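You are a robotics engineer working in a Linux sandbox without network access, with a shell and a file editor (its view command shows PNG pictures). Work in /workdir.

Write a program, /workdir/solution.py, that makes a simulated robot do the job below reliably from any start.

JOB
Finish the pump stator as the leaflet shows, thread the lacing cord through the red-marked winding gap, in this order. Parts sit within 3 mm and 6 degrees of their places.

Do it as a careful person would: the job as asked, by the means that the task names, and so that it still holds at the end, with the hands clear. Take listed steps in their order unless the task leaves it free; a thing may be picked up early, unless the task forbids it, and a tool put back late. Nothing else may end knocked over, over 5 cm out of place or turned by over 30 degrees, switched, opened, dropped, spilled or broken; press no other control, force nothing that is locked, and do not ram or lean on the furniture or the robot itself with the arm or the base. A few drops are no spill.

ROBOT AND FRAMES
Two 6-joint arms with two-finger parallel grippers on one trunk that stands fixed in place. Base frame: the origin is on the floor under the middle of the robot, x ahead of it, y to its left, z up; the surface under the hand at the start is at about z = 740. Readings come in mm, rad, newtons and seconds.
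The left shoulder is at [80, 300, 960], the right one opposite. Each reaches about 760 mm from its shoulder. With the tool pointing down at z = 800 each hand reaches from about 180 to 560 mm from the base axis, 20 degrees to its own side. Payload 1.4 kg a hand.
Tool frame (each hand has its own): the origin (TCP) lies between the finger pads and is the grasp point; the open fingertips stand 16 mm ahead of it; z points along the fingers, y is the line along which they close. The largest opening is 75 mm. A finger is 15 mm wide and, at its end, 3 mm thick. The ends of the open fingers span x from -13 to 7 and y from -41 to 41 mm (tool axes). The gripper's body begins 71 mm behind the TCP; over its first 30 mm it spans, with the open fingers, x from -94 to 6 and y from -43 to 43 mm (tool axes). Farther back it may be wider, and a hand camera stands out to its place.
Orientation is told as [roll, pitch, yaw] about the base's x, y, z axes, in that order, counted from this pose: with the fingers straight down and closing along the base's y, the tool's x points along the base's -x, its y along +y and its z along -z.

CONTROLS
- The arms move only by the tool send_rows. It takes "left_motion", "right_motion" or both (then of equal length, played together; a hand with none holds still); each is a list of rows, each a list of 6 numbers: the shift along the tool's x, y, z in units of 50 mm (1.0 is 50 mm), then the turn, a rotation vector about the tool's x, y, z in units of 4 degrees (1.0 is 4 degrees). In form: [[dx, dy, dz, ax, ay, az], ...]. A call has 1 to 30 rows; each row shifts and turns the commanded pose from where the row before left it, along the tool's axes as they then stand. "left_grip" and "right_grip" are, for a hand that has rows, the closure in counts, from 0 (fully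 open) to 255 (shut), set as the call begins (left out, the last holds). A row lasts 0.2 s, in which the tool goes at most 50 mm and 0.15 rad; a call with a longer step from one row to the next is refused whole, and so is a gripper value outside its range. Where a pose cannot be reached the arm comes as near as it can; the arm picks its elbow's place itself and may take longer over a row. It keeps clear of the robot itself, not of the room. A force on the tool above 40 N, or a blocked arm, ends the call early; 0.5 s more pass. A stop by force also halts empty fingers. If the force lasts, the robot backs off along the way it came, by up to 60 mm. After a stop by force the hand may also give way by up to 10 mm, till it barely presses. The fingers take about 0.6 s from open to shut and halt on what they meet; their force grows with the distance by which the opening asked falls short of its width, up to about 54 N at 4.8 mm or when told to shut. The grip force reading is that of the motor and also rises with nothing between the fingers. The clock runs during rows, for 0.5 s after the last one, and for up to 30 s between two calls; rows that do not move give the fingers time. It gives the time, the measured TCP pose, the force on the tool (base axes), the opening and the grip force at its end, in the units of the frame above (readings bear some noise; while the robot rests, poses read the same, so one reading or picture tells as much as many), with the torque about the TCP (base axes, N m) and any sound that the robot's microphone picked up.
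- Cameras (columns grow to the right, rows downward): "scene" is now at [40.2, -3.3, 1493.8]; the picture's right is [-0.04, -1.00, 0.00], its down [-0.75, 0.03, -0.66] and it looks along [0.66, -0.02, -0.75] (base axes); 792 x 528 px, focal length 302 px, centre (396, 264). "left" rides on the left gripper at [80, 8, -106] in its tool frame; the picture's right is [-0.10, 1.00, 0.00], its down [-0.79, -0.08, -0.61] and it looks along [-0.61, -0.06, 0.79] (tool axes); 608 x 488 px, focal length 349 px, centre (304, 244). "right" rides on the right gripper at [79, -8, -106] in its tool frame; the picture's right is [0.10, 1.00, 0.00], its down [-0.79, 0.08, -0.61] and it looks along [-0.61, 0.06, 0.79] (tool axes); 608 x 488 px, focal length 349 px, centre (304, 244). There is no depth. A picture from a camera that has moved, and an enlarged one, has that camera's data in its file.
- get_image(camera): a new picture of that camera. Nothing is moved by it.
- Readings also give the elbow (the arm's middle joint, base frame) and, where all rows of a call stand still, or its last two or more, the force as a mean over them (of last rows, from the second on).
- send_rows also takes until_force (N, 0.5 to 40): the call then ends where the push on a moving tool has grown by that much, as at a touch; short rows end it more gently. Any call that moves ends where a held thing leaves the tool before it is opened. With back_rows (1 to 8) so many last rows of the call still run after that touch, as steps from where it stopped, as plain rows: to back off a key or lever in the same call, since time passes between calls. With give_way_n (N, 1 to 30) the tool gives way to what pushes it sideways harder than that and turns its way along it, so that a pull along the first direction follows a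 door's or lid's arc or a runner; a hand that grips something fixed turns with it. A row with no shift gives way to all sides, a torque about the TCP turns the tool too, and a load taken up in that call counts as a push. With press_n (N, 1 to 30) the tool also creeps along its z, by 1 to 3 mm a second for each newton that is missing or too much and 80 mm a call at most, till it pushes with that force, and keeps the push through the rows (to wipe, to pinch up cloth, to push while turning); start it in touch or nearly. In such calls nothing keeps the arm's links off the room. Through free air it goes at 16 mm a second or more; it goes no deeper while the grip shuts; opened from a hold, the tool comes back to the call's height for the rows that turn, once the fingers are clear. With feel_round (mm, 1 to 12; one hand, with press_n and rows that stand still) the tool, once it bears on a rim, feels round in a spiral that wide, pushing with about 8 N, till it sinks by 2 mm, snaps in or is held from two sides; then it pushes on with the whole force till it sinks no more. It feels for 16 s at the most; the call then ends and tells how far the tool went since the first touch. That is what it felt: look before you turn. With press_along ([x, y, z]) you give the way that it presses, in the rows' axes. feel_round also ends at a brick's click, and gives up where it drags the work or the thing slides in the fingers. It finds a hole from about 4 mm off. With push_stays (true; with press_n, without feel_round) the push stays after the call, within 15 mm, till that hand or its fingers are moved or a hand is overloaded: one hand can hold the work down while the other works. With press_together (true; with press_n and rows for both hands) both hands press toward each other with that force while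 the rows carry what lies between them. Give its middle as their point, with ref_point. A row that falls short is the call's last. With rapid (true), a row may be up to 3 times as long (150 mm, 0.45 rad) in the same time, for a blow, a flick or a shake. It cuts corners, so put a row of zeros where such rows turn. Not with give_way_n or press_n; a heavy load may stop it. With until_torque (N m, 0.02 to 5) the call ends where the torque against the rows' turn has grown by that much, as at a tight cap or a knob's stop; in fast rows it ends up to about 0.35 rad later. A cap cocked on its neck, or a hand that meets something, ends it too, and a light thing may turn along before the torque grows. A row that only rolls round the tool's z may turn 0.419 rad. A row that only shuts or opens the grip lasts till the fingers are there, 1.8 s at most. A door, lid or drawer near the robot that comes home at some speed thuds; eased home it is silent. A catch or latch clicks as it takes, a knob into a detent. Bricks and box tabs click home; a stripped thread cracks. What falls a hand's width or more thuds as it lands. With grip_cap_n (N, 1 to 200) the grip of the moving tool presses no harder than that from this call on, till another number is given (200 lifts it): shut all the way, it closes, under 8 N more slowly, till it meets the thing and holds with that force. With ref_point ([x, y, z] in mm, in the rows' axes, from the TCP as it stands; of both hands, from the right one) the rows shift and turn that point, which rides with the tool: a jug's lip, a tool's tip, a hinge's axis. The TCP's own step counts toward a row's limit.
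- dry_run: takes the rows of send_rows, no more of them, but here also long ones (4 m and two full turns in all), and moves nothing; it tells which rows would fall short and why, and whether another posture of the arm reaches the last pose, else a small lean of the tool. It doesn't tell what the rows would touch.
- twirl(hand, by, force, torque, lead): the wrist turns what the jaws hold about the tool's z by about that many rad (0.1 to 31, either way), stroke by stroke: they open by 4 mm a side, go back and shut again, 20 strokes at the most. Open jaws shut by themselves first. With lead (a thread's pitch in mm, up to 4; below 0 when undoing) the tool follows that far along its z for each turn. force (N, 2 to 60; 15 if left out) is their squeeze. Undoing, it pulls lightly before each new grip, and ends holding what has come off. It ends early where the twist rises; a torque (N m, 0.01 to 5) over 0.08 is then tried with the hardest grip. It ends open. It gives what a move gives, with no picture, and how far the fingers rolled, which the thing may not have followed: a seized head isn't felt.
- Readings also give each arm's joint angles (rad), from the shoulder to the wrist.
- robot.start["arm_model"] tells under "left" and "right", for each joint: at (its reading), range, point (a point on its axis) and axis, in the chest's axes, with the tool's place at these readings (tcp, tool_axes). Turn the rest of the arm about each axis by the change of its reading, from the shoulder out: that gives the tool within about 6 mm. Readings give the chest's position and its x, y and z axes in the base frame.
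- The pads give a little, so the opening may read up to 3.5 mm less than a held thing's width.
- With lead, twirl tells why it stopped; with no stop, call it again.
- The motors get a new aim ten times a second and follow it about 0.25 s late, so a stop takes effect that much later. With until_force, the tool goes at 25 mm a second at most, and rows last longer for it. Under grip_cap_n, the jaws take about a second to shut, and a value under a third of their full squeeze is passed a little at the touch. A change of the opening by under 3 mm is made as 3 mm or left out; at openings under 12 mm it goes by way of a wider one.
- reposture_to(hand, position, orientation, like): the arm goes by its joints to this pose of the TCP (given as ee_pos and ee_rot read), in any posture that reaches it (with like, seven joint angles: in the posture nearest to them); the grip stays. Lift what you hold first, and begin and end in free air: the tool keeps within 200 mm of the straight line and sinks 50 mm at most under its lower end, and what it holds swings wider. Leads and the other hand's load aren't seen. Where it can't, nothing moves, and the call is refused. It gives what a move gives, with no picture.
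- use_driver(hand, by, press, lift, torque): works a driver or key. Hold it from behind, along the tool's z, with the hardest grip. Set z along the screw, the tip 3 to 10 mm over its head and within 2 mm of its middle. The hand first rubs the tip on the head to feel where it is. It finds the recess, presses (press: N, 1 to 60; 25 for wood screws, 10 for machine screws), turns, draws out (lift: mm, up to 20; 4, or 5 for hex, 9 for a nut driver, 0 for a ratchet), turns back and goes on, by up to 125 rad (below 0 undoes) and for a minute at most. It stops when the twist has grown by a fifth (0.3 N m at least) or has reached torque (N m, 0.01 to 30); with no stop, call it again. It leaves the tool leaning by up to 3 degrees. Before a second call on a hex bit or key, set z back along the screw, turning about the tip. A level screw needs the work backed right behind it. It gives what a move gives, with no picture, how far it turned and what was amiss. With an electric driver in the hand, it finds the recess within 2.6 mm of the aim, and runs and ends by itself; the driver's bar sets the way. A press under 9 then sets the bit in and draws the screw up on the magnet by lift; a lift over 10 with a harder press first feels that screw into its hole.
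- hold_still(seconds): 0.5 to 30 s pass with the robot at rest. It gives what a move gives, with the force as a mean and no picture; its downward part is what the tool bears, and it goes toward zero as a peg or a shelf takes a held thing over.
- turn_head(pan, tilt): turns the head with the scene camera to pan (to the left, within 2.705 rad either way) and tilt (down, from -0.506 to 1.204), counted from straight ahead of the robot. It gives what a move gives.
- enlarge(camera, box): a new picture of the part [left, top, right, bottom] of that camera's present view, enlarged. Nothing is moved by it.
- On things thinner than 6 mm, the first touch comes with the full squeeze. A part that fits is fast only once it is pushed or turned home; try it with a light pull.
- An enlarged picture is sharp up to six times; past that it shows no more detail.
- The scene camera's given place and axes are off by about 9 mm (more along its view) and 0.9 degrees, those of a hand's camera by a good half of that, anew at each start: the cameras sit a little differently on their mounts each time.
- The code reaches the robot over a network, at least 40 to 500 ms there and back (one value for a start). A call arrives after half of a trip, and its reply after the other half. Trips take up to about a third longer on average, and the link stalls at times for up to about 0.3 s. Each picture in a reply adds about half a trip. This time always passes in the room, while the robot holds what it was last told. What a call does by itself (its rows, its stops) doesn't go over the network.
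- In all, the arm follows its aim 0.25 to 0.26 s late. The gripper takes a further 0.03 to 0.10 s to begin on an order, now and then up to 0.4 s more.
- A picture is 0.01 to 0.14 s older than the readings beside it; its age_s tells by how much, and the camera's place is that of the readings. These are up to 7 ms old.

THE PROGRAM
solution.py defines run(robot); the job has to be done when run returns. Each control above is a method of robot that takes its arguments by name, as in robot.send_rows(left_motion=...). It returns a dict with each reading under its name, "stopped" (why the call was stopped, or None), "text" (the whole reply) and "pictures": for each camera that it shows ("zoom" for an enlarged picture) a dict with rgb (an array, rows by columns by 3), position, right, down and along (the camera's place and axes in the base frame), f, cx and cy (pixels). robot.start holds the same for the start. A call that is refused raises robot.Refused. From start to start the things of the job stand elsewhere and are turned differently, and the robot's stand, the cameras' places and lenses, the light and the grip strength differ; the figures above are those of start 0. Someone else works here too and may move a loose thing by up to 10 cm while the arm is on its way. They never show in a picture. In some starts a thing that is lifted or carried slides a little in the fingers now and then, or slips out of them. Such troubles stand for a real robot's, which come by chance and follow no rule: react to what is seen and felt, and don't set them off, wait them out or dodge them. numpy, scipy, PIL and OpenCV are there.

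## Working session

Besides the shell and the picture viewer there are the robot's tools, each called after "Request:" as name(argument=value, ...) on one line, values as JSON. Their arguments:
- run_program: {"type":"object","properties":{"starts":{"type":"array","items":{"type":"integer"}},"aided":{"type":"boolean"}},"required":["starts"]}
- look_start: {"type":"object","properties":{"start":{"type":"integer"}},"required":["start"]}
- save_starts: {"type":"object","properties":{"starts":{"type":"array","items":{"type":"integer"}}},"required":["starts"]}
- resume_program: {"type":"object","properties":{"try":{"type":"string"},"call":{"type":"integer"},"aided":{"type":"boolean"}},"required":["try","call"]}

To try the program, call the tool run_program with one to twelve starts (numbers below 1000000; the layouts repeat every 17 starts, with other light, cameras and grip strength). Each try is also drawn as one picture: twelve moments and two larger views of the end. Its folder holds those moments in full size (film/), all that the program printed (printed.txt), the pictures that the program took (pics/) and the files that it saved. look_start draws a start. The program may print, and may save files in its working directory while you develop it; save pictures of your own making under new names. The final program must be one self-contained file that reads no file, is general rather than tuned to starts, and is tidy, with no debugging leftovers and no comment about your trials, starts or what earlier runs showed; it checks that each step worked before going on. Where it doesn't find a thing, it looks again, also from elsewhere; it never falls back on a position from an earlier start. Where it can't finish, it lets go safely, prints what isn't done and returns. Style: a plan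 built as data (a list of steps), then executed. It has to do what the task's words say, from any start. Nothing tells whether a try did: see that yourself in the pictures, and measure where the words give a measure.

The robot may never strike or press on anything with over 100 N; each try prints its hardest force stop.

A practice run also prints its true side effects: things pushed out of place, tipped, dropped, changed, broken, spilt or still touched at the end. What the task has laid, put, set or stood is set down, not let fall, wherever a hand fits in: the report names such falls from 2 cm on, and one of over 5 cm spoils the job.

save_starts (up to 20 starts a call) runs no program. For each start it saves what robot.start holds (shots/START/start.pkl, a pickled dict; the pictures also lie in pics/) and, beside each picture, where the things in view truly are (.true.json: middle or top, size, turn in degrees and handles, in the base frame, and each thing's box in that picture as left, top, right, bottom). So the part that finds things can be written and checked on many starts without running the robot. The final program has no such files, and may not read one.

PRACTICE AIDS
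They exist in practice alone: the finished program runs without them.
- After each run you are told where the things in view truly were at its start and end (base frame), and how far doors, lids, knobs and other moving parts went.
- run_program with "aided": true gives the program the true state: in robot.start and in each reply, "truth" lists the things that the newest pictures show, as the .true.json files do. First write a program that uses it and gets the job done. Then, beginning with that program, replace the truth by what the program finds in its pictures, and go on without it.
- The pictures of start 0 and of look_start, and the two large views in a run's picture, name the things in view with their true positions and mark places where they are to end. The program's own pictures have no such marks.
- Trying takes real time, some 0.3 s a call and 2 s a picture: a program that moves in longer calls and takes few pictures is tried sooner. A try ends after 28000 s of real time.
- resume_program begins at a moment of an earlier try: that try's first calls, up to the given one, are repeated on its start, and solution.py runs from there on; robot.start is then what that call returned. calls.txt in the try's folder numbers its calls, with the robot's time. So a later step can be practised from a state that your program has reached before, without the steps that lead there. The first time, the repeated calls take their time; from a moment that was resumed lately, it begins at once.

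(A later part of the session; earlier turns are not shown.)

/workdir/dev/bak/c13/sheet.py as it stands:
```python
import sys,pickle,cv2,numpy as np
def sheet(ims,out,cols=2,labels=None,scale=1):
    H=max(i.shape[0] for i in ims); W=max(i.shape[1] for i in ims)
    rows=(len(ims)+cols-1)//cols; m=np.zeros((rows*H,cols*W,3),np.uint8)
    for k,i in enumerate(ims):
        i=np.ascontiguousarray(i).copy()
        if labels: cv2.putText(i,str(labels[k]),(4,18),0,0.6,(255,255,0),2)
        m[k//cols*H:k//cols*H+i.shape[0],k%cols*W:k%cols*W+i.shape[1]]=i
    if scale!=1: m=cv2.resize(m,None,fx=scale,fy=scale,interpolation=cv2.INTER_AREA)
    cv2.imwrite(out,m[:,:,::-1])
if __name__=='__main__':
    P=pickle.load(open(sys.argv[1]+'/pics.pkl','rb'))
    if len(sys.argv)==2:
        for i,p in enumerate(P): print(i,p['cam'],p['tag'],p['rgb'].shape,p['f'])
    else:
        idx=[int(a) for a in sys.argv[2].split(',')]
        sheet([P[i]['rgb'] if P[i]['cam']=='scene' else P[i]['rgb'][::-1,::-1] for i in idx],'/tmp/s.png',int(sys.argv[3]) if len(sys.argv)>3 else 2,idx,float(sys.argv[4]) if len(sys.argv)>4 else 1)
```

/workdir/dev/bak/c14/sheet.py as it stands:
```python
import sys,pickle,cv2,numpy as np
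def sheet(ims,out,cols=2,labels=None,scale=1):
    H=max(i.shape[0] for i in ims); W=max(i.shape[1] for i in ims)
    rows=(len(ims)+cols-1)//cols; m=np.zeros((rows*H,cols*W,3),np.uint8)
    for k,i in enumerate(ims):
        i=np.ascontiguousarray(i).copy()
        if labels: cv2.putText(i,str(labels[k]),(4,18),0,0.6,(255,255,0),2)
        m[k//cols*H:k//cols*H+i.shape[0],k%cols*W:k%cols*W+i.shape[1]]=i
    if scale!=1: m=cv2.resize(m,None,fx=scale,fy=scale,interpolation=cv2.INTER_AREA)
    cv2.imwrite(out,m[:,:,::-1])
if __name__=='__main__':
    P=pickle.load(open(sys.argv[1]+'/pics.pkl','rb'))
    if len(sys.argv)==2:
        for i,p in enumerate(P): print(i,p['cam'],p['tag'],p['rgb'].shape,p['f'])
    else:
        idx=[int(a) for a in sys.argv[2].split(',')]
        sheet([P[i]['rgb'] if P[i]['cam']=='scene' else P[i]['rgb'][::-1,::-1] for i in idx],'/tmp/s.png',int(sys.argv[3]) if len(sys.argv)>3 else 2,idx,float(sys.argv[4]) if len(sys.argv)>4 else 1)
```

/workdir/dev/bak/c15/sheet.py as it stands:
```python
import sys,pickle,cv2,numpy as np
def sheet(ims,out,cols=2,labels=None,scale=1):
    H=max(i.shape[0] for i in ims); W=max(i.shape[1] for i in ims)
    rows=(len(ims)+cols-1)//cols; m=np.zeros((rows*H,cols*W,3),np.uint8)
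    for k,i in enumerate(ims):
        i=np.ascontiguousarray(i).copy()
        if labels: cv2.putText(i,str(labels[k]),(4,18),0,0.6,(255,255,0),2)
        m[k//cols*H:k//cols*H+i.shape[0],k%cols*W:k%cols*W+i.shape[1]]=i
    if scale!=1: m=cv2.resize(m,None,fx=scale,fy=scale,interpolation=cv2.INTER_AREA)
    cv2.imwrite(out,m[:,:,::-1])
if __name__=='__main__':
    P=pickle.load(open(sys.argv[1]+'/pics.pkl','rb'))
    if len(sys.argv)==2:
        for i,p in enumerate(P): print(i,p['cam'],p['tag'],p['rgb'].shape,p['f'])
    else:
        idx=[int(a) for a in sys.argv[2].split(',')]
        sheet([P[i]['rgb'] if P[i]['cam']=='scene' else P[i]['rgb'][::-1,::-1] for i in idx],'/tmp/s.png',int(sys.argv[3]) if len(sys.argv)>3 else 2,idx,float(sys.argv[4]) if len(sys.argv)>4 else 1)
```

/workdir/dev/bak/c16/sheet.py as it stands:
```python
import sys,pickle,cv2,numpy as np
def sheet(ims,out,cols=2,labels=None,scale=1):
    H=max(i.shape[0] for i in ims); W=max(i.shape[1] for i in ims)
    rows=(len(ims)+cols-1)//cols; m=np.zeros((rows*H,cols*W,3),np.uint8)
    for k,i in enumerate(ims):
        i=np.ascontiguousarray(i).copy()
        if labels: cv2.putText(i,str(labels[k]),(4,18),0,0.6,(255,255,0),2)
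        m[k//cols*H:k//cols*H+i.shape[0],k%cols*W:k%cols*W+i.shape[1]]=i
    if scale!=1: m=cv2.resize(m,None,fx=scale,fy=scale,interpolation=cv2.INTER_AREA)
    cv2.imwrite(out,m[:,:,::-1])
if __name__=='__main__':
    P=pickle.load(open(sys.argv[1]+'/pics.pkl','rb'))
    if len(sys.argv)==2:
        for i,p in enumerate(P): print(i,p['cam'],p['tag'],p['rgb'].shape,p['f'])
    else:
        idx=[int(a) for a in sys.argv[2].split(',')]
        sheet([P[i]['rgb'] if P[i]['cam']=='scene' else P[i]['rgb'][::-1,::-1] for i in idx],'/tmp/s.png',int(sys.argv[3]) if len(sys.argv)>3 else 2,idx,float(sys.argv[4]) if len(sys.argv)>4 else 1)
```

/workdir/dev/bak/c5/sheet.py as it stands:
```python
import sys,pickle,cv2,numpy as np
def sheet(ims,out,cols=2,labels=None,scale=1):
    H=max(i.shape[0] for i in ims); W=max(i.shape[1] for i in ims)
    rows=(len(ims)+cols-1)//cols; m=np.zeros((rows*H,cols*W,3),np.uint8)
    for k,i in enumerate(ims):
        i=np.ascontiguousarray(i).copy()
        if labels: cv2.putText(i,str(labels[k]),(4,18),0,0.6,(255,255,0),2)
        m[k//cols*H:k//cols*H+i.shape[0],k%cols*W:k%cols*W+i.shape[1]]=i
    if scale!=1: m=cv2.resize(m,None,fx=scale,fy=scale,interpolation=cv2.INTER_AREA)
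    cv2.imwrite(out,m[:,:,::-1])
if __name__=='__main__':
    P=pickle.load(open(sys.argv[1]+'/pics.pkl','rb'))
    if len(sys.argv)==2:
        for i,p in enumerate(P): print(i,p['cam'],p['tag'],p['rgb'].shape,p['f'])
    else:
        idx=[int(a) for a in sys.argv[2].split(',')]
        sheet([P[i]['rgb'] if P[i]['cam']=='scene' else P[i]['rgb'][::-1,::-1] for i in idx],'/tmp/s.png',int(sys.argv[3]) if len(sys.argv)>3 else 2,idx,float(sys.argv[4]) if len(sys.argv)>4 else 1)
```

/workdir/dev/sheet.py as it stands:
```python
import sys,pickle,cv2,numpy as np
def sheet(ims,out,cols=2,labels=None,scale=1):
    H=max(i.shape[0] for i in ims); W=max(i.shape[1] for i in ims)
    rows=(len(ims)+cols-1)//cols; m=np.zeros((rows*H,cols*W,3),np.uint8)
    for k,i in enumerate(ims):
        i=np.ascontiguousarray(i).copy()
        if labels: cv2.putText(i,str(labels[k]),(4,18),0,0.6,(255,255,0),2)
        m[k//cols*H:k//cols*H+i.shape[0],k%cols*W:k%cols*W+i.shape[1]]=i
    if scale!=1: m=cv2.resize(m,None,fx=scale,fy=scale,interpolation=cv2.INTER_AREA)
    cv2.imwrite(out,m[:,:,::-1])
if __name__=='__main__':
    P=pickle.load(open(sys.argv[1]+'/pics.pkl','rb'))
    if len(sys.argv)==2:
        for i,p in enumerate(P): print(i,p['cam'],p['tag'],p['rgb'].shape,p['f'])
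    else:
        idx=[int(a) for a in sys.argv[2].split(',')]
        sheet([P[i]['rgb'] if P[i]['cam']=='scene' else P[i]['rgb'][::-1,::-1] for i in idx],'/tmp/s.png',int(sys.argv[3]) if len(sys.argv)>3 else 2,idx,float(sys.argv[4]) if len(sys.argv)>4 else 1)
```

```bash
cd /workdir; for s in 33 135 84 16 50; do echo == $s; awk '/RELEASE/{f=1} / pulled /{exit} f' runs/054_start$s/log.txt | grep -E "examine|pinch \[|pushed \[|nudged|TRUTH|SEATED" | sed 's/^ *[0-9]* //' | cut -c1-90 | tr '\n' ';' ; echo; done; cat dev/ov.py
```

```text
== 33
c123 t351 SEATED 0.44 87 [ 4.83  0.78 11.31  0.94 -0.22 -0.  ] ;c123 t351 examine left [ov58];c123 t351 examine right [ov59];c123 t351 TRUTH lbo a-135.7 r57.3 z1 t180 y-135 ;c127 t371 SEATED 0.43 73 [   4.99    0.84   12.09    0.      2.   -179.98] ;c127 t371 examine left [ov63];c127 t371 examine right [ov64];c127 t371 TRUTH lbo a-135.7 r57.3 z1 t180 y-135 ;c131 t391 SEATED 0.77 101 [ 4.89  0.44 11.28  0.06  0.05 -0.02] ;c131 t391 examine left [ov68];c131 t391 examine right [ov69];c131 t391 TRUTH lbo a-135.7 r57.3 z1 t180 y-135 ;c142 t433 pinch [ov72];c148 t441 pushed [ov73];c155 t450 SEATED 0.69 87 [-10.53   3.86   9.85   0.04  18.     0.02] ;c155 t450 examine left [ov77];c155 t450 examine right [ov78];c155 t450 TRUTH lbo a-130.6 r55.3 z8 t162 y-135 ;c173 t514 nudged [-0.45 -0.4  -0.18  0.22  0.5   0.09] [ov83];c179 t532 SEATED 0.70 50 [ 5.   -0.93 11.28 -6.92  0.03  0.01] ;c179 t532 examine right [ov86];c179 t532 TRUTH lbo a-132.9 r57.3 z1 t180 y-128 ;c188 t554 pinch [ov88];c196 t566 pushed [ov89];c202 t576 SEATED 0.70 38 [ 4.96 -1.44 -2.35 -3.57 -0.06  0.  ] ;c202 t576 examine right [ov92];c202 t576 TRUTH lbo a-134.1 r43.1 z1 t180 y-132 ;
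== 135
c125 t341 SEATED 0.54 81 [ 4.09 -1.3  15.   -0.32  0.5  89.99] ;c125 t341 examine left [ov60];c125 t341 examine right [ov61];c125 t341 TRUTH lbo a-137.0 r60.1 z2 t90 y-135 ;c134 t368 pinch [ov63];c143 t378 pushed [ov64];c150 t387 SEATED 0.75 71 [ 3.93 -1.49  3.07 -1.53  1.52 89.97] ;c150 t387 examine left [ov68];c150 t387 examine right [ov69];c150 t387 TRUTH lbo a-135.0 r50.9 z2 t90 y-134 ;c159 t415 pinch [ov71];c166 t423 pushed [ov72];c173 t431 SEATED 0.94 79 [ 3.91 -1.4  -2.57 -2.17  2.13 89.98] ;c173 t431 examine left [ov76];c173 t431 examine right [ov77];c173 t431 TRUTH lbo a-134.1 r44.6 z2 t90 y-133 ;
== 84
c132 t419 SEATED 0.43 77 [ 3.87 -1.8  15.43 -1.68  1.43 89.98] ;c132 t419 examine left [ov67];c132 t419 examine right [ov68];c132 t419 TRUTH lbo a-134.3 r61.5 z2 t90 y-136 ;c136 t438 SEATED 0.54 81 [ 4.03  0.88 15.9   0.57 -0.31 90.03] ;c136 t438 examine left [ov72];c136 t438 examine right [ov73];c136 t438 TRUTH lbo a-134.3 r61.5 z2 t90 y-136 ;c144 t473 pinch [ov75];c153 t486 pushed [ov76];c160 t495 SEATED 0.43 45 [ 3.92 -0.28  2.96  0.46 -0.6  90.01] ;c160 t495 examine left [ov80];c160 t495 examine right [ov81];c160 t495 TRUTH lbo a-136.6 r49.5 z2 t90 y-134 ;c164 t515 SEATED 0.44 32 [ 4.01 -1.64  2.2  -0.54  0.5  90.01] ;c164 t515 examine left [ov85];c164 t515 examine right [ov86];c164 t515 TRUTH lbo a-136.6 r49.5 z2 t90 y-134 ;c168 t536 SEATED 0.70 80 [ 3.86 -2.18  2.62 -1.01  0.87 90.01] ;c168 t536 examine left [ov90];c168 t536 examine right [ov91];c168 t536 TRUTH lbo a-136.6 r49.5 z2 t90 y-134 ;c177 t565 pinch [ov93];c184 t575 pushed [ov94];c191 t591 SEATED 0.61 43 [  4.96   0.02  -2.41  -0.1   -1.19 179.99] ;c191 t591 examine right [ov97];c191 t591 TRUTH lbo a-134.1 r43.1 z1 t0 y-137 ;
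== 16
c129 t371 SEATED 0.23 33 [ 4.96  1.5  17.31  1.   -0.05 -0.01] ;c129 t371 examine left [ov63];c129 t371 examine right [ov64];c129 t371 TRUTH lbo a-133.7 r63.7 z1 t180 y-137 ;c133 t390 SEATED 0.24 29 [   4.99    3.07   18.46   -0.02   12.6  -179.56] ;c133 t390 examine left [ov68];c133 t390 examine right [ov69];c133 t390 TRUTH lbo a-133.7 r63.7 z1 t180 y-137 ;c137 t408 SEATED 0.69 77 [ 5.03  1.5  16.86  0.74 -0.01  0.03] ;c137 t408 examine left [ov73];c137 t408 examine right [ov74];c137 t408 TRUTH lbo a-133.7 r63.7 z1 t180 y-136 ;c148 t443 pinch [ov77];c157 t454 pushed [ov78];c164 t462 SEATED 0.17 28 [-16.15   3.82  -2.2   -3.67  21.48  -0.7 ] ;c164 t462 examine left [ov82];c164 t462 examine right [ov83];c164 t462 TRUTH lbo a-136.2 r34.7 z0 t160 y-136 ;c168 t483 SEATED 0.44 65 [ 4.06 -3.67 -8.11 -4.56  4.57 89.92] ;c168 t483 examine left [ov87];c168 t483 examine right [ov88];c168 t483 TRUTH lbo a-136.2 r34.7 z0 t160 y-136 ;c172 t500 SEATED 0.53 69 [  5.05  -7.5   -6.99 -12.46  -0.02   0.  ] ;c172 t500 examine left [ov92];c172 t500 examine right [ov93];c172 t500 TRUTH lbo a-136.2 r34.7 z0 t160 y-136 ;
== 50
c120 t332 SEATED 0.41 52 [ 3.91  2.32 16.45  4.09 -4.2  89.93] ;c120 t332 examine left [ov57];c120 t332 examine right [ov58];c120 t332 TRUTH lbo a-134.4 r62.9 z2 t90 y-135 ;c124 t350 SEATED 0.49 90 [ 4.05  0.97 17.01  0.22 -0.09 90.02] ;c124 t350 examine left [ov62];c124 t350 examine right [ov63];c124 t350 TRUTH lbo a-134.4 r62.9 z2 t90 y-135 ;c133 t380 pinch [ov65];c145 t394 pushed [ov66];c152 t408 SEATED 0.62 31 [ 4.05 -0.15 -5.14 -0.02  0.14 90.  ] ;c152 t408 examine right [ov69];c152 t408 TRUTH lbo a-138.8 r42.5 z2 t90 y-130 ;
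import sys,cv2
from sheet import sheet
run=sys.argv[1]; idx=[int(a) for a in sys.argv[2].split(',')]
sheet([cv2.imread(f'/workdir/runs/{run}/ov/{i:03d}.jpg')[:,:,::-1] for i in idx],'/tmp/s.png',int(sys.argv[3]) if len(sys.argv)>3 else 2,idx,float(sys.argv[4]) if len(sys.argv)>4 else 1)
```

```bash
cd /workdir/dev; cat > ovs.py <<'E'
import sys,cv2
from sheet import sheet
ims=[];lab=[]
for a in sys.argv[3:]:
    run,idx=a.split(':')
    for i in idx.split(','):
        ims.append(cv2.imread(f'/workdir/runs/{run}/ov/{int(i):03d}.jpg')[:,:,::-1]); lab.append(run.split('start')[1]+':'+i)
sheet(ims,'/tmp/s.png',int(sys.argv[1]),lab,float(sys.argv[2]))
E
./py ovs.py 4 0.8 054_start33:59,72,73,78 054_start135:61,63,64,69 054_start84:68,75,76,81 054_start16:64,77,78,83
```

```text
(no output)
```

View /tmp/s.png

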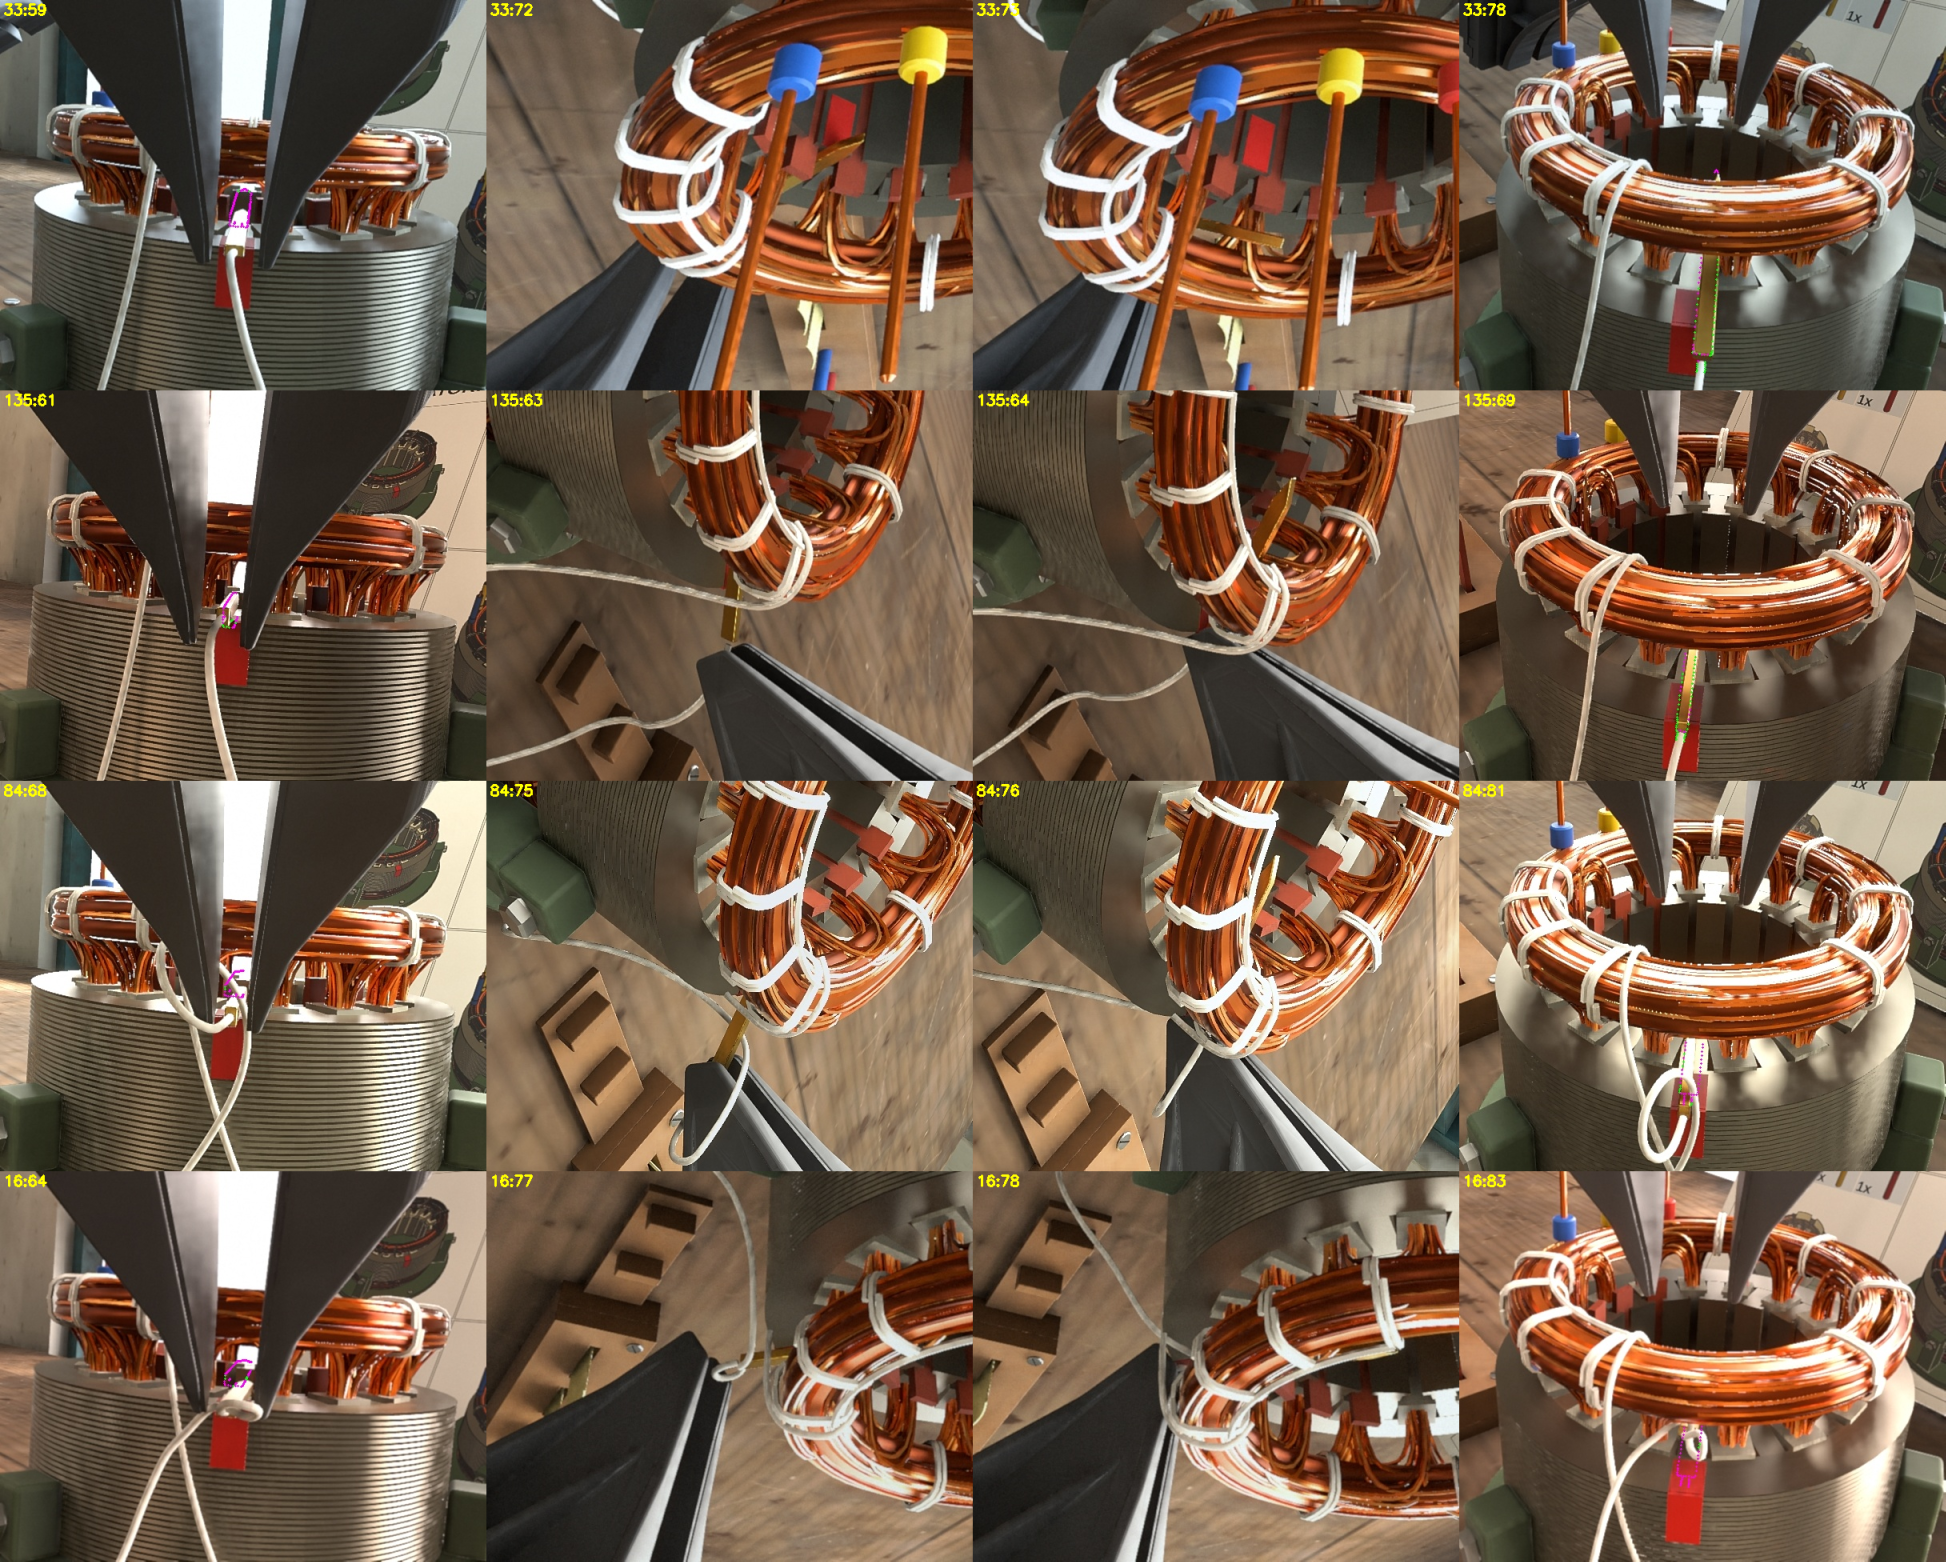

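```bash
cd /workdir; for s in 16 84 50; do echo == $s; awk '/===== 18/{f=1} /CHECKPOINT .* approach/{exit} f' runs/054_start$s/log.txt | grep -E "^ *[0-9]+ c" | grep -vE "^ *[0-9]+ c[0-9]+ t[0-9]+   |study|rests|lying" | sed 's/^ *[0-9]* //' | cut -c1-100 ; done; cat dev/arm.py
```

```text
== 16
c37 t113 ===== 18 bodkin in the marked gap cpu 39 MB 153 
c37 t113 CHECKPOINT 37 step 18 
c37 t113 vantage right 0.94 14 [-37.06 -14.39 171.9 ] 
c37 t113 route [0, 44, 17, 1] 5.98 14 25 
c39 t152 route [0, 1] 3.36 14 25 
c41 t157 cord [ov18]
c41 t157 vantage left 1.00 1 [-36.86  18.82 217.53] 
c41 t157 route [0, 1] 3.36 14 25 
c42 t168 route [0, 37, 1] 4.24 12.63 25 
c44 t174 cord [ov20]
c45 t174 TROUBLE no finger reaches the lacing bodkin Traceback (most recent call last):
c45 t174 CHECKPOINT 45 trouble 
c45 t174 vantage right 1.00 1 [-16.34 -37.78 223.81] 
c45 t174 route [0, 25, 6, 1] 4.48 12.63 25 
c46 t197 route [0, 1] 3.17 13.11 25 
c48 t202 cord [ov23]
c48 t202 tow 12 110.00 right [ 0.57 -0.04 -0.82] [0.07 1.   0.  ] [ -88.78 -194.37  -90.06] 
c48 t202 route [0, 1] 2.33 13.11 25 
c60 t225 astride [ov24]
c62 t227 pinched 0.00 [ov25]
c64 t230 towed 0.00 [ov26]
c66 t236 towed 0.00 [ov27]
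c68 t243 towed 0.00 [ov28]
c71 t251 towed 0.00 [ov29]
c73 t256 route [0, 1] 4.87 12.93 25 
c75 t260 vantage left 1.00 1 [-28.23   7.32 234.08] 
c75 t260 route [0, 11, 1] 4.49 14 25 
c77 t268 vantage left 1.00 1 [-162.9    52.93  141.73] 
c77 t268 route [0, 1] 2.70 14 25 
c79 t278 TRUTH lacing bodkin [-133. -111.  -94.] t180 y-104 
c79 t278 chain 16.73 [('right', 112)] 15.00 
c79 t278 vantage right 0.99 2 [-84.51 -21.09 160.47] 
c79 t278 route [0, 1] 5.69 14 25 
c80 t297 route [0, 1] 3.96 14 25 
c82 t302 look right lacing bodkin 0.58 88 [ 2.89  2.78 -3.24 -0.19 -0.02  0.03] [0.75 0.33 1.39] [ov
c82 t302 vantage right 1.00 1 [ 77.59 -73.61 183.05] 
c82 t302 route [0, 1] 1.97 14 25 
c85 t311 look right lacing bodkin 0.83 126 [ 3.12  3.16 -1.45  0.34  4.3   0.82] [0.64 0.76 1.5 ] [o
c85 t311 route [0, 1] 0.99 14 25 
c87 t316 look right lacing bodkin 0.38 45 [-0.02  0.17 -0.81  0.91 -0.19 -0.6 ] [0.39 1.43 0.46] [ov
c89 t318 look right lacing bodkin 0.38 46 [-1.19  0.47 -0.64  0.93 -0.08 -0.85] [0.38 1.42 0.43] [ov
c91 t322 closing False [-0.96 -0.37  0.25 -0.37 -0.   -0.02] 
c92 t324 closed 3.50 [-0.79 -0.85  0.   -0.33 -0.12  0.01] [-0.61 -0.7   0.64] 
c94 t326 held lacing bodkin 0.49 0.27 20 [-2.39 -1.05 -0.38 -0.81  1.67 -0.26] [ov39]
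c94 t326 chain 4.50 [('right', 204)] 15.00 
c94 t326 route [0, 1] 0.84 14 25 
== 84
c38 t125 ===== 18 bodkin in the marked gap cpu 41 MB 153 
c38 t125 CHECKPOINT 38 step 18 
c38 t125 vantage left 0.94 14 [ 43.46  38.27 208.07] 
c38 t125 route [0, 1] 4.45 14 25 
c39 t161 route [0, 22, 1] 5.74 14 25 
c41 t168 cord [ov19]
c41 t168 vantage right 0.97 6 [-34.35 -29.72 190.8 ] 
c41 t168 route [0, 23, 1] 6.33 14 25 
c43 t182 route [0, 1] 3.30 14 25 
c45 t187 cord [ov21]
c46 t187 TROUBLE no finger reaches the lacing bodkin Traceback (most recent call last):
c46 t187 CHECKPOINT 46 trouble 
c46 t187 vantage left 1.00 1 [-37.85  10.41 226.1 ] 
c46 t187 route [0, 1] 3.30 14 25 
c47 t210 route [0, 41, 1] 4.34 14 25 
c49 t217 cord [ov24]
c49 t217 vantage right 1.00 1 [-26.6  -56.14 231.37] 
c49 t217 route [0, 24, 1] 4.35 14 25 
c50 t230 route [0, 1] 3.20 14 25 
c52 t235 cord [ov26]
c52 t235 tow 12 108.00 right [ 0.57 -0.04 -0.82] [0.06 1.   0.  ] [ -86.67 -193.85  -90.06] 
c52 t235 route [0, 1] 2.43 14 25 
c62 t256 astride [ov27]
c64 t259 pinched 0.00 [ov28]
c66 t262 towed 0.00 [ov29]
c68 t269 towed 0.00 [ov30]
c70 t276 towed 0.00 [ov31]
c73 t285 towed 0.00 [ov32]
c75 t290 route [0, 1] 4.88 11.87 25 
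c77 t295 vantage left 1.00 1 [-25.93 170.16 302.86] 
c77 t295 route [0, 1] 2.01 14 25 
c79 t300 vantage left 1.00 1 [-31.62  -1.43 218.02] 
c79 t300 route [0, 32, 1] 2.91 14 25 
c81 t307 vantage left 1.00 1 [-176.79   -3.09  141.7 ] 
c81 t307 route [0, 1] 1.97 14 25 
c83 t316 TRUTH lacing bodkin [-140. -116.  -93.] t90 y-85 
c83 t316 chain 11.52 [('right', 154)] 15.00 
c83 t316 vantage right 0.99 2 [-62.65 -51.03 178.83] 
c83 t316 route [0, 1] 5.56 14 25 
c84 t335 route [0, 1] 3.64 14 25 
c86 t340 look right lacing bodkin 0.62 93 [ 0.35  3.55 -0.41 -0.51  1.53  0.26] [0.5  0.44 1.42] [ov
c86 t340 vantage right 1.00 1 [ 67.34 -47.4  180.95] 
c86 t340 route [0, 1] 1.91 14 25 
c89 t350 look right lacing bodkin 0.88 133 [ 3.05  3.52 -0.76 -0.58  2.69  0.89] [0.58 0.62 1.56] [o
c89 t350 route [0, 1] 1.37 10.52 25 
c91 t355 look right lacing bodkin 0.48 58 [-0.83  0.22 -0.87  1.36  0.04 -0.81] [0.37 1.46 1.13] [ov
c94 t359 look right lacing bodkin 0.39 47 [-0.85  0.14 -0.54  1.01  0.02 -0.69] [0.38 1.44 1.11] [ov
c95 t362 closing False [ 0.18  0.63  0.82  0.09  0.02 -0.  ] 
c96 t364 closed 1.70 [-0.54  0.01  0.68  0.18 -0.04 -0.07] [-1.22 -0.8   1.1 ] 
c98 t367 held lacing bodkin 0.64 0.29 25 [ 0.27 -1.37  0.31 -0.41 -0.22  0.08] [ov43]
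c98 t367 chain 4.50 [('right', 204)] 15.00 
c98 t367 route [0, 1] 1.06 14 25 
== 50
c38 t125 ===== 18 bodkin in the marked gap cpu 40 MB 154 
c38 t125 CHECKPOINT 38 step 18 
c38 t125 vantage right 1.00 1 [-19.33 -39.37 209.85] 
c38 t125 route [0, 57, 1] 6.18 14 25 
c40 t164 route [0, 1] 3.12 14 25 
c42 t168 cord [ov18]
c42 t168 tow 12 112.00 right [ 0.57 -0.04 -0.82] [0.07 1.   0.  ] [ -88.16 -193.92  -90.06] 
c42 t168 route [0, 1] 1.97 14 25 
c54 t191 astride [ov19]
c56 t193 pinched 0.00 [ov20]
c58 t196 towed 0.00 [ov21]
c60 t202 towed 0.00 [ov22]
c62 t209 towed 0.00 [ov23]
c65 t218 towed 0.00 [ov24]
c67 t222 route [0, 1] 4.86 12.71 25 
c69 t227 vantage left 1.00 1 [-16.83  -4.62 198.93] 
c69 t227 route [0, 10, 1] 4.39 12.14 25 
c71 t234 vantage left 1.00 1 [-136.74  -10.03  109.73] 
c71 t234 route [0, 1] 1.74 12.14 25 
c73 t243 TRUTH lacing bodkin [-141. -117.  -93.] t90 y-85 
c73 t243 chain 11.30 [('right', 154)] 15.00 
c73 t243 vantage right 0.94 3 [-80.31 -52.33 141.93] 
c73 t243 route [0, 32, 1] 5.55 14 25 
c74 t264 route [0, 1] 3.82 14 25 
c76 t269 look right lacing bodkin 0.76 115 [ 1.44  2.34 -1.58 -0.02 -0.3  -0.02] [0.6  0.5  1.06] [o
c76 t269 route [0, 1] 1.31 11.72 25 
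c78 t274 look right lacing bodkin 0.58 70 [ 0.58  0.05 -1.2   0.46 -0.05  0.27] [0.27 1.42 0.51] [ov
c80 t277 look right lacing bodkin 0.30 36 [-0.01  0.05 -0.3   0.56  0.12  0.39] [0.28 1.42 0.99] [ov
c82 t281 closing False [-0.01  0.35 -0.97 -0.16 -0.1   0.06] 
c83 t283 closed 1.60 [-0.49 -0.48 -0.91 -0.07 -0.21 -0.  ] [-1.74 -0.91  0.93] 
c85 t286 held lacing bodkin 0.72 0.25 31 [-0.21 -0.54  0.12 -0.09  0.1  -0.15] [ov33]
c85 t286 chain 4.50 [('right', 204)] 15.00 
c85 t286 route [0, 1] 1.05 14 25 
from body import *

# ---------------------------------------------------------------- moving an arm


class Trouble(Exception):
    """A step did not work out."""


class Unreachable(Trouble):
    """An arm can't get to where it is wanted; nothing has moved."""


class Lost(Trouble):
    """A part is not where it should be."""

    def __init__(self, part):
        super().__init__(f"the {part.NAME} is not where it should be")
        self.part = part


class Arm:
    """An arm's readings, the joint angles it was last told, and what is known of its errors."""

    WIDEST = 75.0
    PLAY = np.radians([0.1, 0.06, 0.06, 0.12, 0.18, 0.2])

    def __init__(self, robot, name):
        self.robot, self.name = robot, name
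        first, shoulder = np.add(robot.start["arm_model"][name]["point"][:2], robot.start["chest position"])
        self.on_base = Linkage(shift(first[0], first[1], shoulder[2]))
        self.linkage = Linkage(self.on_base.root)
        self.gripper = Gripper(np.sign(first[1]))
        self.offsets, self.untrimmed = np.zeros(6), None
        self.note(robot.start)
        self.told = self.read.copy()
        picture = robot.start["pictures"][name]
        self.mount = inv(self.tool) @ View(picture).told
        self.lens = picture["f"], np.array(picture["rgb"].shape[1::-1])
        self.held = self.hold = self.in_hand = self.expected = self.partner = self.stopped = None

    def note(self, reply):
        R = Rotation.from_euler("xyz", reply[self.name + "_ee_rot"]).as_matrix() @ POINTING_DOWN
        self.read = self.on_base.solve(pose(R, reply[self.name + "_ee_pos"]))[0]
        self.opening = reply[self.name + "_opening"]
        self.force = np.array(reply.get(self.name + "_mean force", reply[self.name + "_wrist_force"]))

    @property
    def joints(self):
        return self.read + self.offsets

    @property
    def tool(self):
        return self.linkage.tool(self.joints)

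    @property
    def aim(self):
        """Where the tool would be if the joints did just as they were told."""
        return self.linkage.tool(self.told + self.offsets)

    @property
    def lag(self):
        return twist_to(self.tool, self.aim)[:3]

    @property
    def camera(self):
        return self.tool @ self.mount

    def joints_for(self, T):
        return self.linkage.solve(T)[0]

    def spare(self, T):
        return self.linkage.spare(T, self.offsets)

    def limbs(self, joints):
        frames = self.linkage.frames(joints)
        elbow, wrist, hand = (frames[k][:3, 3] for k in (2, 3, 4))
        return frames[-1], [(elbow, wrist, 38), (wrist, hand, 52)]

    def balls(self, joints, opening, carrying=True):
        """The tool's pose, and rows of centre and radius that cover forearm, hand and load."""
        T, limbs = self.limbs(joints)
        hand = self.gripper.balls(opening)
        rows = [np.c_[apply(T, hand[:, :3]), hand[:, 3]]]
        rows += [np.insert(line(a, b, 25), 3, radius, 1) for a, b, radius in limbs]
        if self.held and carrying:
            rows.append(np.insert(apply(T @ self.in_hand, self.held.spots), 3, 0, 1))
        return T, np.vstack(rows)

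    def distance(self, points, joints, opening):
        T, limbs = self.limbs(joints)
        found = np.min([rod_distance(points, *limb) for limb in limbs], 0)
        local = apply(inv(T), points)
        rough = np.linalg.norm(local - (0, 0, -70), axis=1) - 140
        near = rough < 30
        rough[near] = self.gripper.distance(local[near], opening)
        return np.minimum(found, rough)

    def follow(self, path, opening=None, **options):
        """Run through these true joint angles, one row each; False if something stopped the arm."""
        if opening is not None:
            options[self.name + "_grip"] = int(np.clip(round(255 * (1 - opening / self.WIDEST)), 0, 255))
        for first in range(0, len(path), 30):
            chunk = np.array(path[first:first + 30]) - self.offsets
            poses = [self.linkage.tool(joints) for joints in [self.told, *chunk]]
            steps = [inv(a) @ b for a, b in zip(poses, poses[1:])]
            rows = [[*(step[:3, 3] / 50), *(np.degrees(rotvec(step[:3, :3])) / 4)] for step in steps]
            reply = self.robot.send_rows(**{self.name + "_motion": rows}, **options)
            trailing = self.told - self.read
            for arm in (self, self.partner):
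                arm.note(reply)
            self.stopped = reply["stopped"] or ("out of reach" if "out of reach" in reply["text"] else None)
            self.told = self.read + trailing * (not reply["stopped"]) if self.stopped else chunk[-1]
            for arm in (self, self.partner):
                slipped = f"({arm.name} hand): the held thing left" in (self.stopped or "")
                if arm.held and (slipped or arm.opening < arm.hold.width / 3 - 0.4):
                    arm.held.T = arm.tool @ arm.in_hand
                    raise Lost(arm.held)
            if self.stopped:
                return False
        return True

    def swing(self, start, goal, step=36.0):
        """Joint angles on the straight way between two postures, a row apart."""
        samples = [self.linkage.tool(joints) for joints in np.linspace(start, goal, 6)]
        gaps = np.array([apart(a, b) for a, b in zip(samples, samples[1:])])
        rows = 5 * max((gaps / (step, min(step / 5, 7.5))).max(), np.abs(goal - start).max() / 5 / 0.14)
        return list(np.linspace(start, goal, int(rows) + 2)[1:])

    def straight(self, start, goal, step=12.0):
        """Joint angles on the straight way between two tool poses."""
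        distance, angle = apart(start, goal)
        rows = int(max(distance / step, angle / min(step / 2, 7))) + 1
        twist = twist_to(start, goal)
        return [self.joints_for(nudged(start, twist * (k + 1) / rows)) for k in range(rows)]

    def glide(self, goal, step=12.0, pause=3, **options):
        path = self.straight(self.aim, goal, step)
        return self.follow(path + path[-1:] * pause, **options)

    def rest(self, rows=1, **options):
        return self.follow([self.told + self.offsets] * rows, **options)

    @property
    def trimmed(self):
        return self.untrimmed is not None

    def trim(self, T):
        """Correct the arm's place by T, for the neighbourhood of this posture."""
        if not self.trimmed:
            self.untrimmed = self.linkage.root
        self.linkage.root = squared(T @ self.linkage.root)

    def untrim(self):
        if self.trimmed:
            self.linkage.root, self.untrimmed = self.untrimmed, None

    def keep(self, part, hold):
        self.held, self.hold = part, hold
        self.in_hand = self.expected = inv(hold.T)

    def let_go(self, gape):
        self.held = None
        self.rest(4, opening=self.hold.width + gape)

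    def sensitivity(self, point):
        """How a pose seen at this point shifts with each joint's offset and with the camera's mount."""
        frames = self.linkage.frames(self.joints)
        columns = []
        for T, axis in zip(frames, self.linkage.AXES):
            axis = T[:3, :3] @ axis
            columns.append(np.r_[np.cross(axis, point - T[:3, 3]), axis])
        return np.hstack([np.array(columns).T, leverage(frames[-1], point)])


class Calibration:
    """A Kalman filter over the robot's place at the stator, its joint offsets and its camera mounts."""

    def __init__(self, arms):
        self.slices = {arm: slice(6 + 12 * k, 18 + 12 * k) for k, arm in enumerate(arms)}
        each = np.r_[np.radians([1.0, 1.0, 1.0, 2.5, 2.5, 2.5]), spread(6, 0.5)]
        self.P = np.diag(np.r_[12, 12, 3, np.radians([0.01, 0.01, 1.0]), each, each] ** 2)

    def move_base(self, T):
        for arm in self.slices:
            arm.linkage.root = T @ arm.linkage.root
            if arm.trimmed:
                arm.untrimmed = T @ arm.untrimmed

    def set_mount(self, arm, mount, covariance):
        arm.mount = mount
        block = slice(self.slices[arm].start + 6, self.slices[arm].stop)
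        self.P[block, block] = covariance + np.diag(spread(0.3, 0.05) ** 2)

    def model(self, arm, point):
        H = np.zeros((6, len(self.P)))
        H[:, self.slices[arm]] = arm.sensitivity(point)
        H[:, :6] = np.eye(6)
        H[:3, 3:6] = -cross_matrix(point)
        play = H[:, self.slices[arm]][:, :6] * arm.PLAY
        return H, play @ play.T + np.diag(spread(0.5, 0.1) ** 2)

    def doubt(self, arm, point):
        """The covariance of where this arm's camera would see a pose that is fixed to the bench."""
        H, noise = self.model(arm, point)
        return H @ self.P @ H.T + noise

    def learn(self, arm, seen, covariance):
        """Take in a sighting of the stator, given in the camera's frame."""
        total = np.zeros(len(self.P))
        for _ in range(3):
            found = arm.camera @ seen
            H, noise = self.model(arm, found[:3, 3])
            gain = self.P @ H.T @ np.linalg.inv(H @ self.P @ H.T + noise + 4 * covariance)
            change = gain @ (twist_to(found, HERE) + H @ total) - total
            total += change
            self.move_base(nudged(HERE, change[:6]))
            for each, block in self.slices.items():
                each.offsets = each.offsets + change[block][:6]
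                each.mount = nudged(HERE, change[block][6:]) @ each.mount
        self.P = (np.eye(len(self.P)) - gain @ H) @ self.P
        joints = np.arange(6) + self.slices[arm].start
        self.P[joints, joints] += (0.3 * arm.PLAY) ** 2
```

```bash
cd /workdir/dev; cat bench.py
```

```text
from arm import *

# ---------------------------------------------------------------- the bench: what stands where, and ways round it


class Bench:
    """Everything is told in the stator's frame. The room behind and to the left of the corner LEAFLET is kept clear."""

    LEAFLET = (125.0, -300.0)
    PARKED = np.radians([35, 5, 88, 87, 0, 0])
    DETOURS = ((50, 0), (25, 50), (110, 20), (70, 110), (190, 50), (0, 70), (150, 160))

    def __init__(self, robot):
        self.robot = robot
        self.arms = [Arm(robot, "left"), Arm(robot, "right")]
        self.arms[0].partner, self.arms[1].partner = self.arms[::-1]
        self.calibration = Calibration(self.arms)
        self.stator = Stator()
        self.parts, self.racks = [], {}
        self.chance = np.random.default_rng(0)

    def parked(self, arm):
        return self.PARKED * (arm.gripper.side, 1, 1, 1, 1, 1)

    @property
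    def boxes(self):
        """The middles and half sizes of the boxes that make up the racks."""
        return [box for rack in self.racks.values() for box in rack]

    @property
    def holder(self):
        return next((arm for arm in self.arms if arm.held), None)

    def nearest(self, point):
        return min(self.arms, key=lambda arm: np.linalg.norm(arm.linkage.root[:3, 3] - point))

    def standing(self, without=()):
        away = [*without, *(arm.held for arm in self.arms)]
        return [part for part in self.parts if part not in away and not part.lost]

    def gap(self, balls, without=()):
        """From these balls to the nearest thing on the bench, as far as that is under 30 mm."""
        points, radii = balls[:, :3], balls[:, 3]
        from_leaflet = np.maximum(self.LEAFLET[0] - points[:, 0], self.LEAFLET[1] - points[:, 1])
        gap = min(30, (np.minimum(points[:, 2] - BENCH, from_leaflet) - radii).min())
        things = [(self.stator.distance, HERE, np.zeros(3), (97, 97, 95))] if self.stator not in without else []
        things += [(part.distance, part.T, part.middle, part.half + 2) for part in self.standing(without)]
        things += [(None, HERE, *box) for box in self.boxes]
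        for measure, T, middle, half in things:
            near = (np.abs(points - apply(T, middle)) - np.abs(T[:3, :3]) @ half).max(1) < gap + radii
            if near.any():
                local = apply(inv(T), points[near])
                gap = min(gap, ((measure(local) if measure else box_distance(local, middle, half)) - radii[near]).min())
        return gap

    def clearance(self, arm, joints, opening=None, without=(), carrying=True):
        """The least gap between this arm, in this posture, and its stand or the things on the bench."""
        opening = arm.opening if opening is None else opening
        T, balls = arm.balls(joints, opening, carrying)
        gap = min(self.gap(balls, without), arm.linkage.gap(balls))
        if arm.held and carrying:
            gap = min(gap, arm.held.CORD - np.linalg.norm(apply(T @ arm.in_hand, Z * arm.held.LENGTH) - Stator.KNOT))
        spots = np.vstack([self.stator.spots] + [apply(part.T, part.spots) for part in self.standing(without)
                                                 if np.linalg.norm(part.centre - T[:3, 3]) < 200])
        return min(gap, arm.gripper.distance(apply(inv(T), spots), opening).min() - 1.5)

    def elbow_room(self, arm, joints, others=None, openings=None):
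        """The least gap between the two arms."""
        other = arm.partner
        sides = list(zip((arm, other), (joints, other.joints if others is None else others),
                         openings or (arm.opening, other.opening)))
        gaps = []
        for first, second in (sides, sides[::-1]):
            balls = first[0].balls(*first[1:], carrying=openings is None)[1]
            gaps.append((second[0].distance(balls[:, :3], *second[1:]) - balls[:, 3]).min())
        return min(gaps)

    def route(self, arm, goal):
        """A short clear way by the joints from where the arm is told to be to the goal, or None."""
        start = arm.told + arm.offsets
        gap = min(14, 0.7 * min(self.clearance(arm, start), self.clearance(arm, goal)) - 0.5)
        room = min(25, 0.7 * min(self.elbow_room(arm, start), self.elbow_room(arm, goal)) - 0.5)
        tools = [shift(Z * lift) @ arm.linkage.tool(end) @ shift(-Z * back) for end in (start, goal) for lift, back in self.DETOURS]
        tools = np.array(tools + [nudged(T, self.chance.normal(0, spread(35, 20))) for T in tools * 8])
        stops = np.vstack([start, goal, self.parked(arm), arm.joints_for(tools)[arm.spare(tools) > 2]])
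        lengths = np.abs((stops[:, None] - stops) * (3, 3, 2, 1, 1, 0.5)).max(-1) + 0.3

        def free(joints):
            return self.clearance(arm, joints) > gap and self.elbow_room(arm, joints) > room

        queue, done = [(lengths[0, 1], 0, [0])], set()
        for _ in range(1500):
            while queue and queue[0][2][-1] in done:
                heapq.heappop(queue)
            if not queue:
                break
            _, length, way = heapq.heappop(queue)
            if way[1:] and not free(stops[way[-1]]):
                done.add(way[-1])
            elif not way[1:] or all(map(free, self.chance.permutation(arm.swing(*stops[way[-2:]], 12)))):
                if way[-1] == 1:
                    log("route", way, _, gap, room)
                    return [joints for a, b in zip(stops[way], stops[way[1:]]) for joints in arm.swing(a, b) + [b]][:-1]
                done.add(way[-1])
                for k, step in enumerate(lengths[way[-1]]):
                    heapq.heappush(queue, (length + step + (k != 1) * 1.5 * lengths[k, 1], length + step, way + [k]))
        return None

    def park(self, arm):
        self.travel(arm, self.parked(arm))

    def withdraw(self, arm):
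        """Take a hand away from whatever it is near, by the roomiest straight way."""
        if self.clearance(arm, arm.joints) > 15 and self.elbow_room(arm, arm.joints) > 25:
            return
        back, outward = -arm.tool[:3, 2], unit(arm.tool[:3, 3] * (1, 1, 0))

        def room(way):
            tools = np.array([shift(way * distance) @ arm.tool for distance in range(5, 56, 10)])
            gaps = [min(self.clearance(arm, joints), self.elbow_room(arm, joints), 8) for joints in arm.joints_for(tools)]
            return sum(gaps) + min(arm.spare(tools).min(), 0)

        way = max((Z, back, unit(Z + back), outward, unit(Z - outward)), key=room)
        arm.glide(shift(way * 55) @ arm.tool, 6)

    def travel(self, arm, goal, opening=None, insist=True):
        """Take the arm to these joint angles, sending the other arm aside if it is in the way."""
        other = arm.partner
        if opening is None and np.abs(arm.told + arm.offsets - goal).max() < 0.01:
            return
        movable = insist and not other.held and np.abs(other.joints - self.parked(other)).max() > 0.1
        path = None if movable and self.elbow_room(arm, goal) < 70 else self.route(arm, goal)
        if path is None and movable:
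            self.travel(other, self.parked(other), insist=False)
            path = self.route(arm, goal)
        if path is None:
            raise Unreachable(f"no clear way for the {arm.name} arm")
        arm.untrim()
        if not arm.follow(path + [goal] * 4, opening):
            raise Trouble(f"the {arm.name} arm was stopped: {arm.stopped}")
```

```bash
cd /workdir/dev; ./py ovs.py 6 0.6 054_start16:26,27,28,29,32,39 054_start84:29,30,31,32,37,43 054_start50:21,22,23,24,27,33 054_start67:23,24,25,26,29,36
```

```text
(no output)
```

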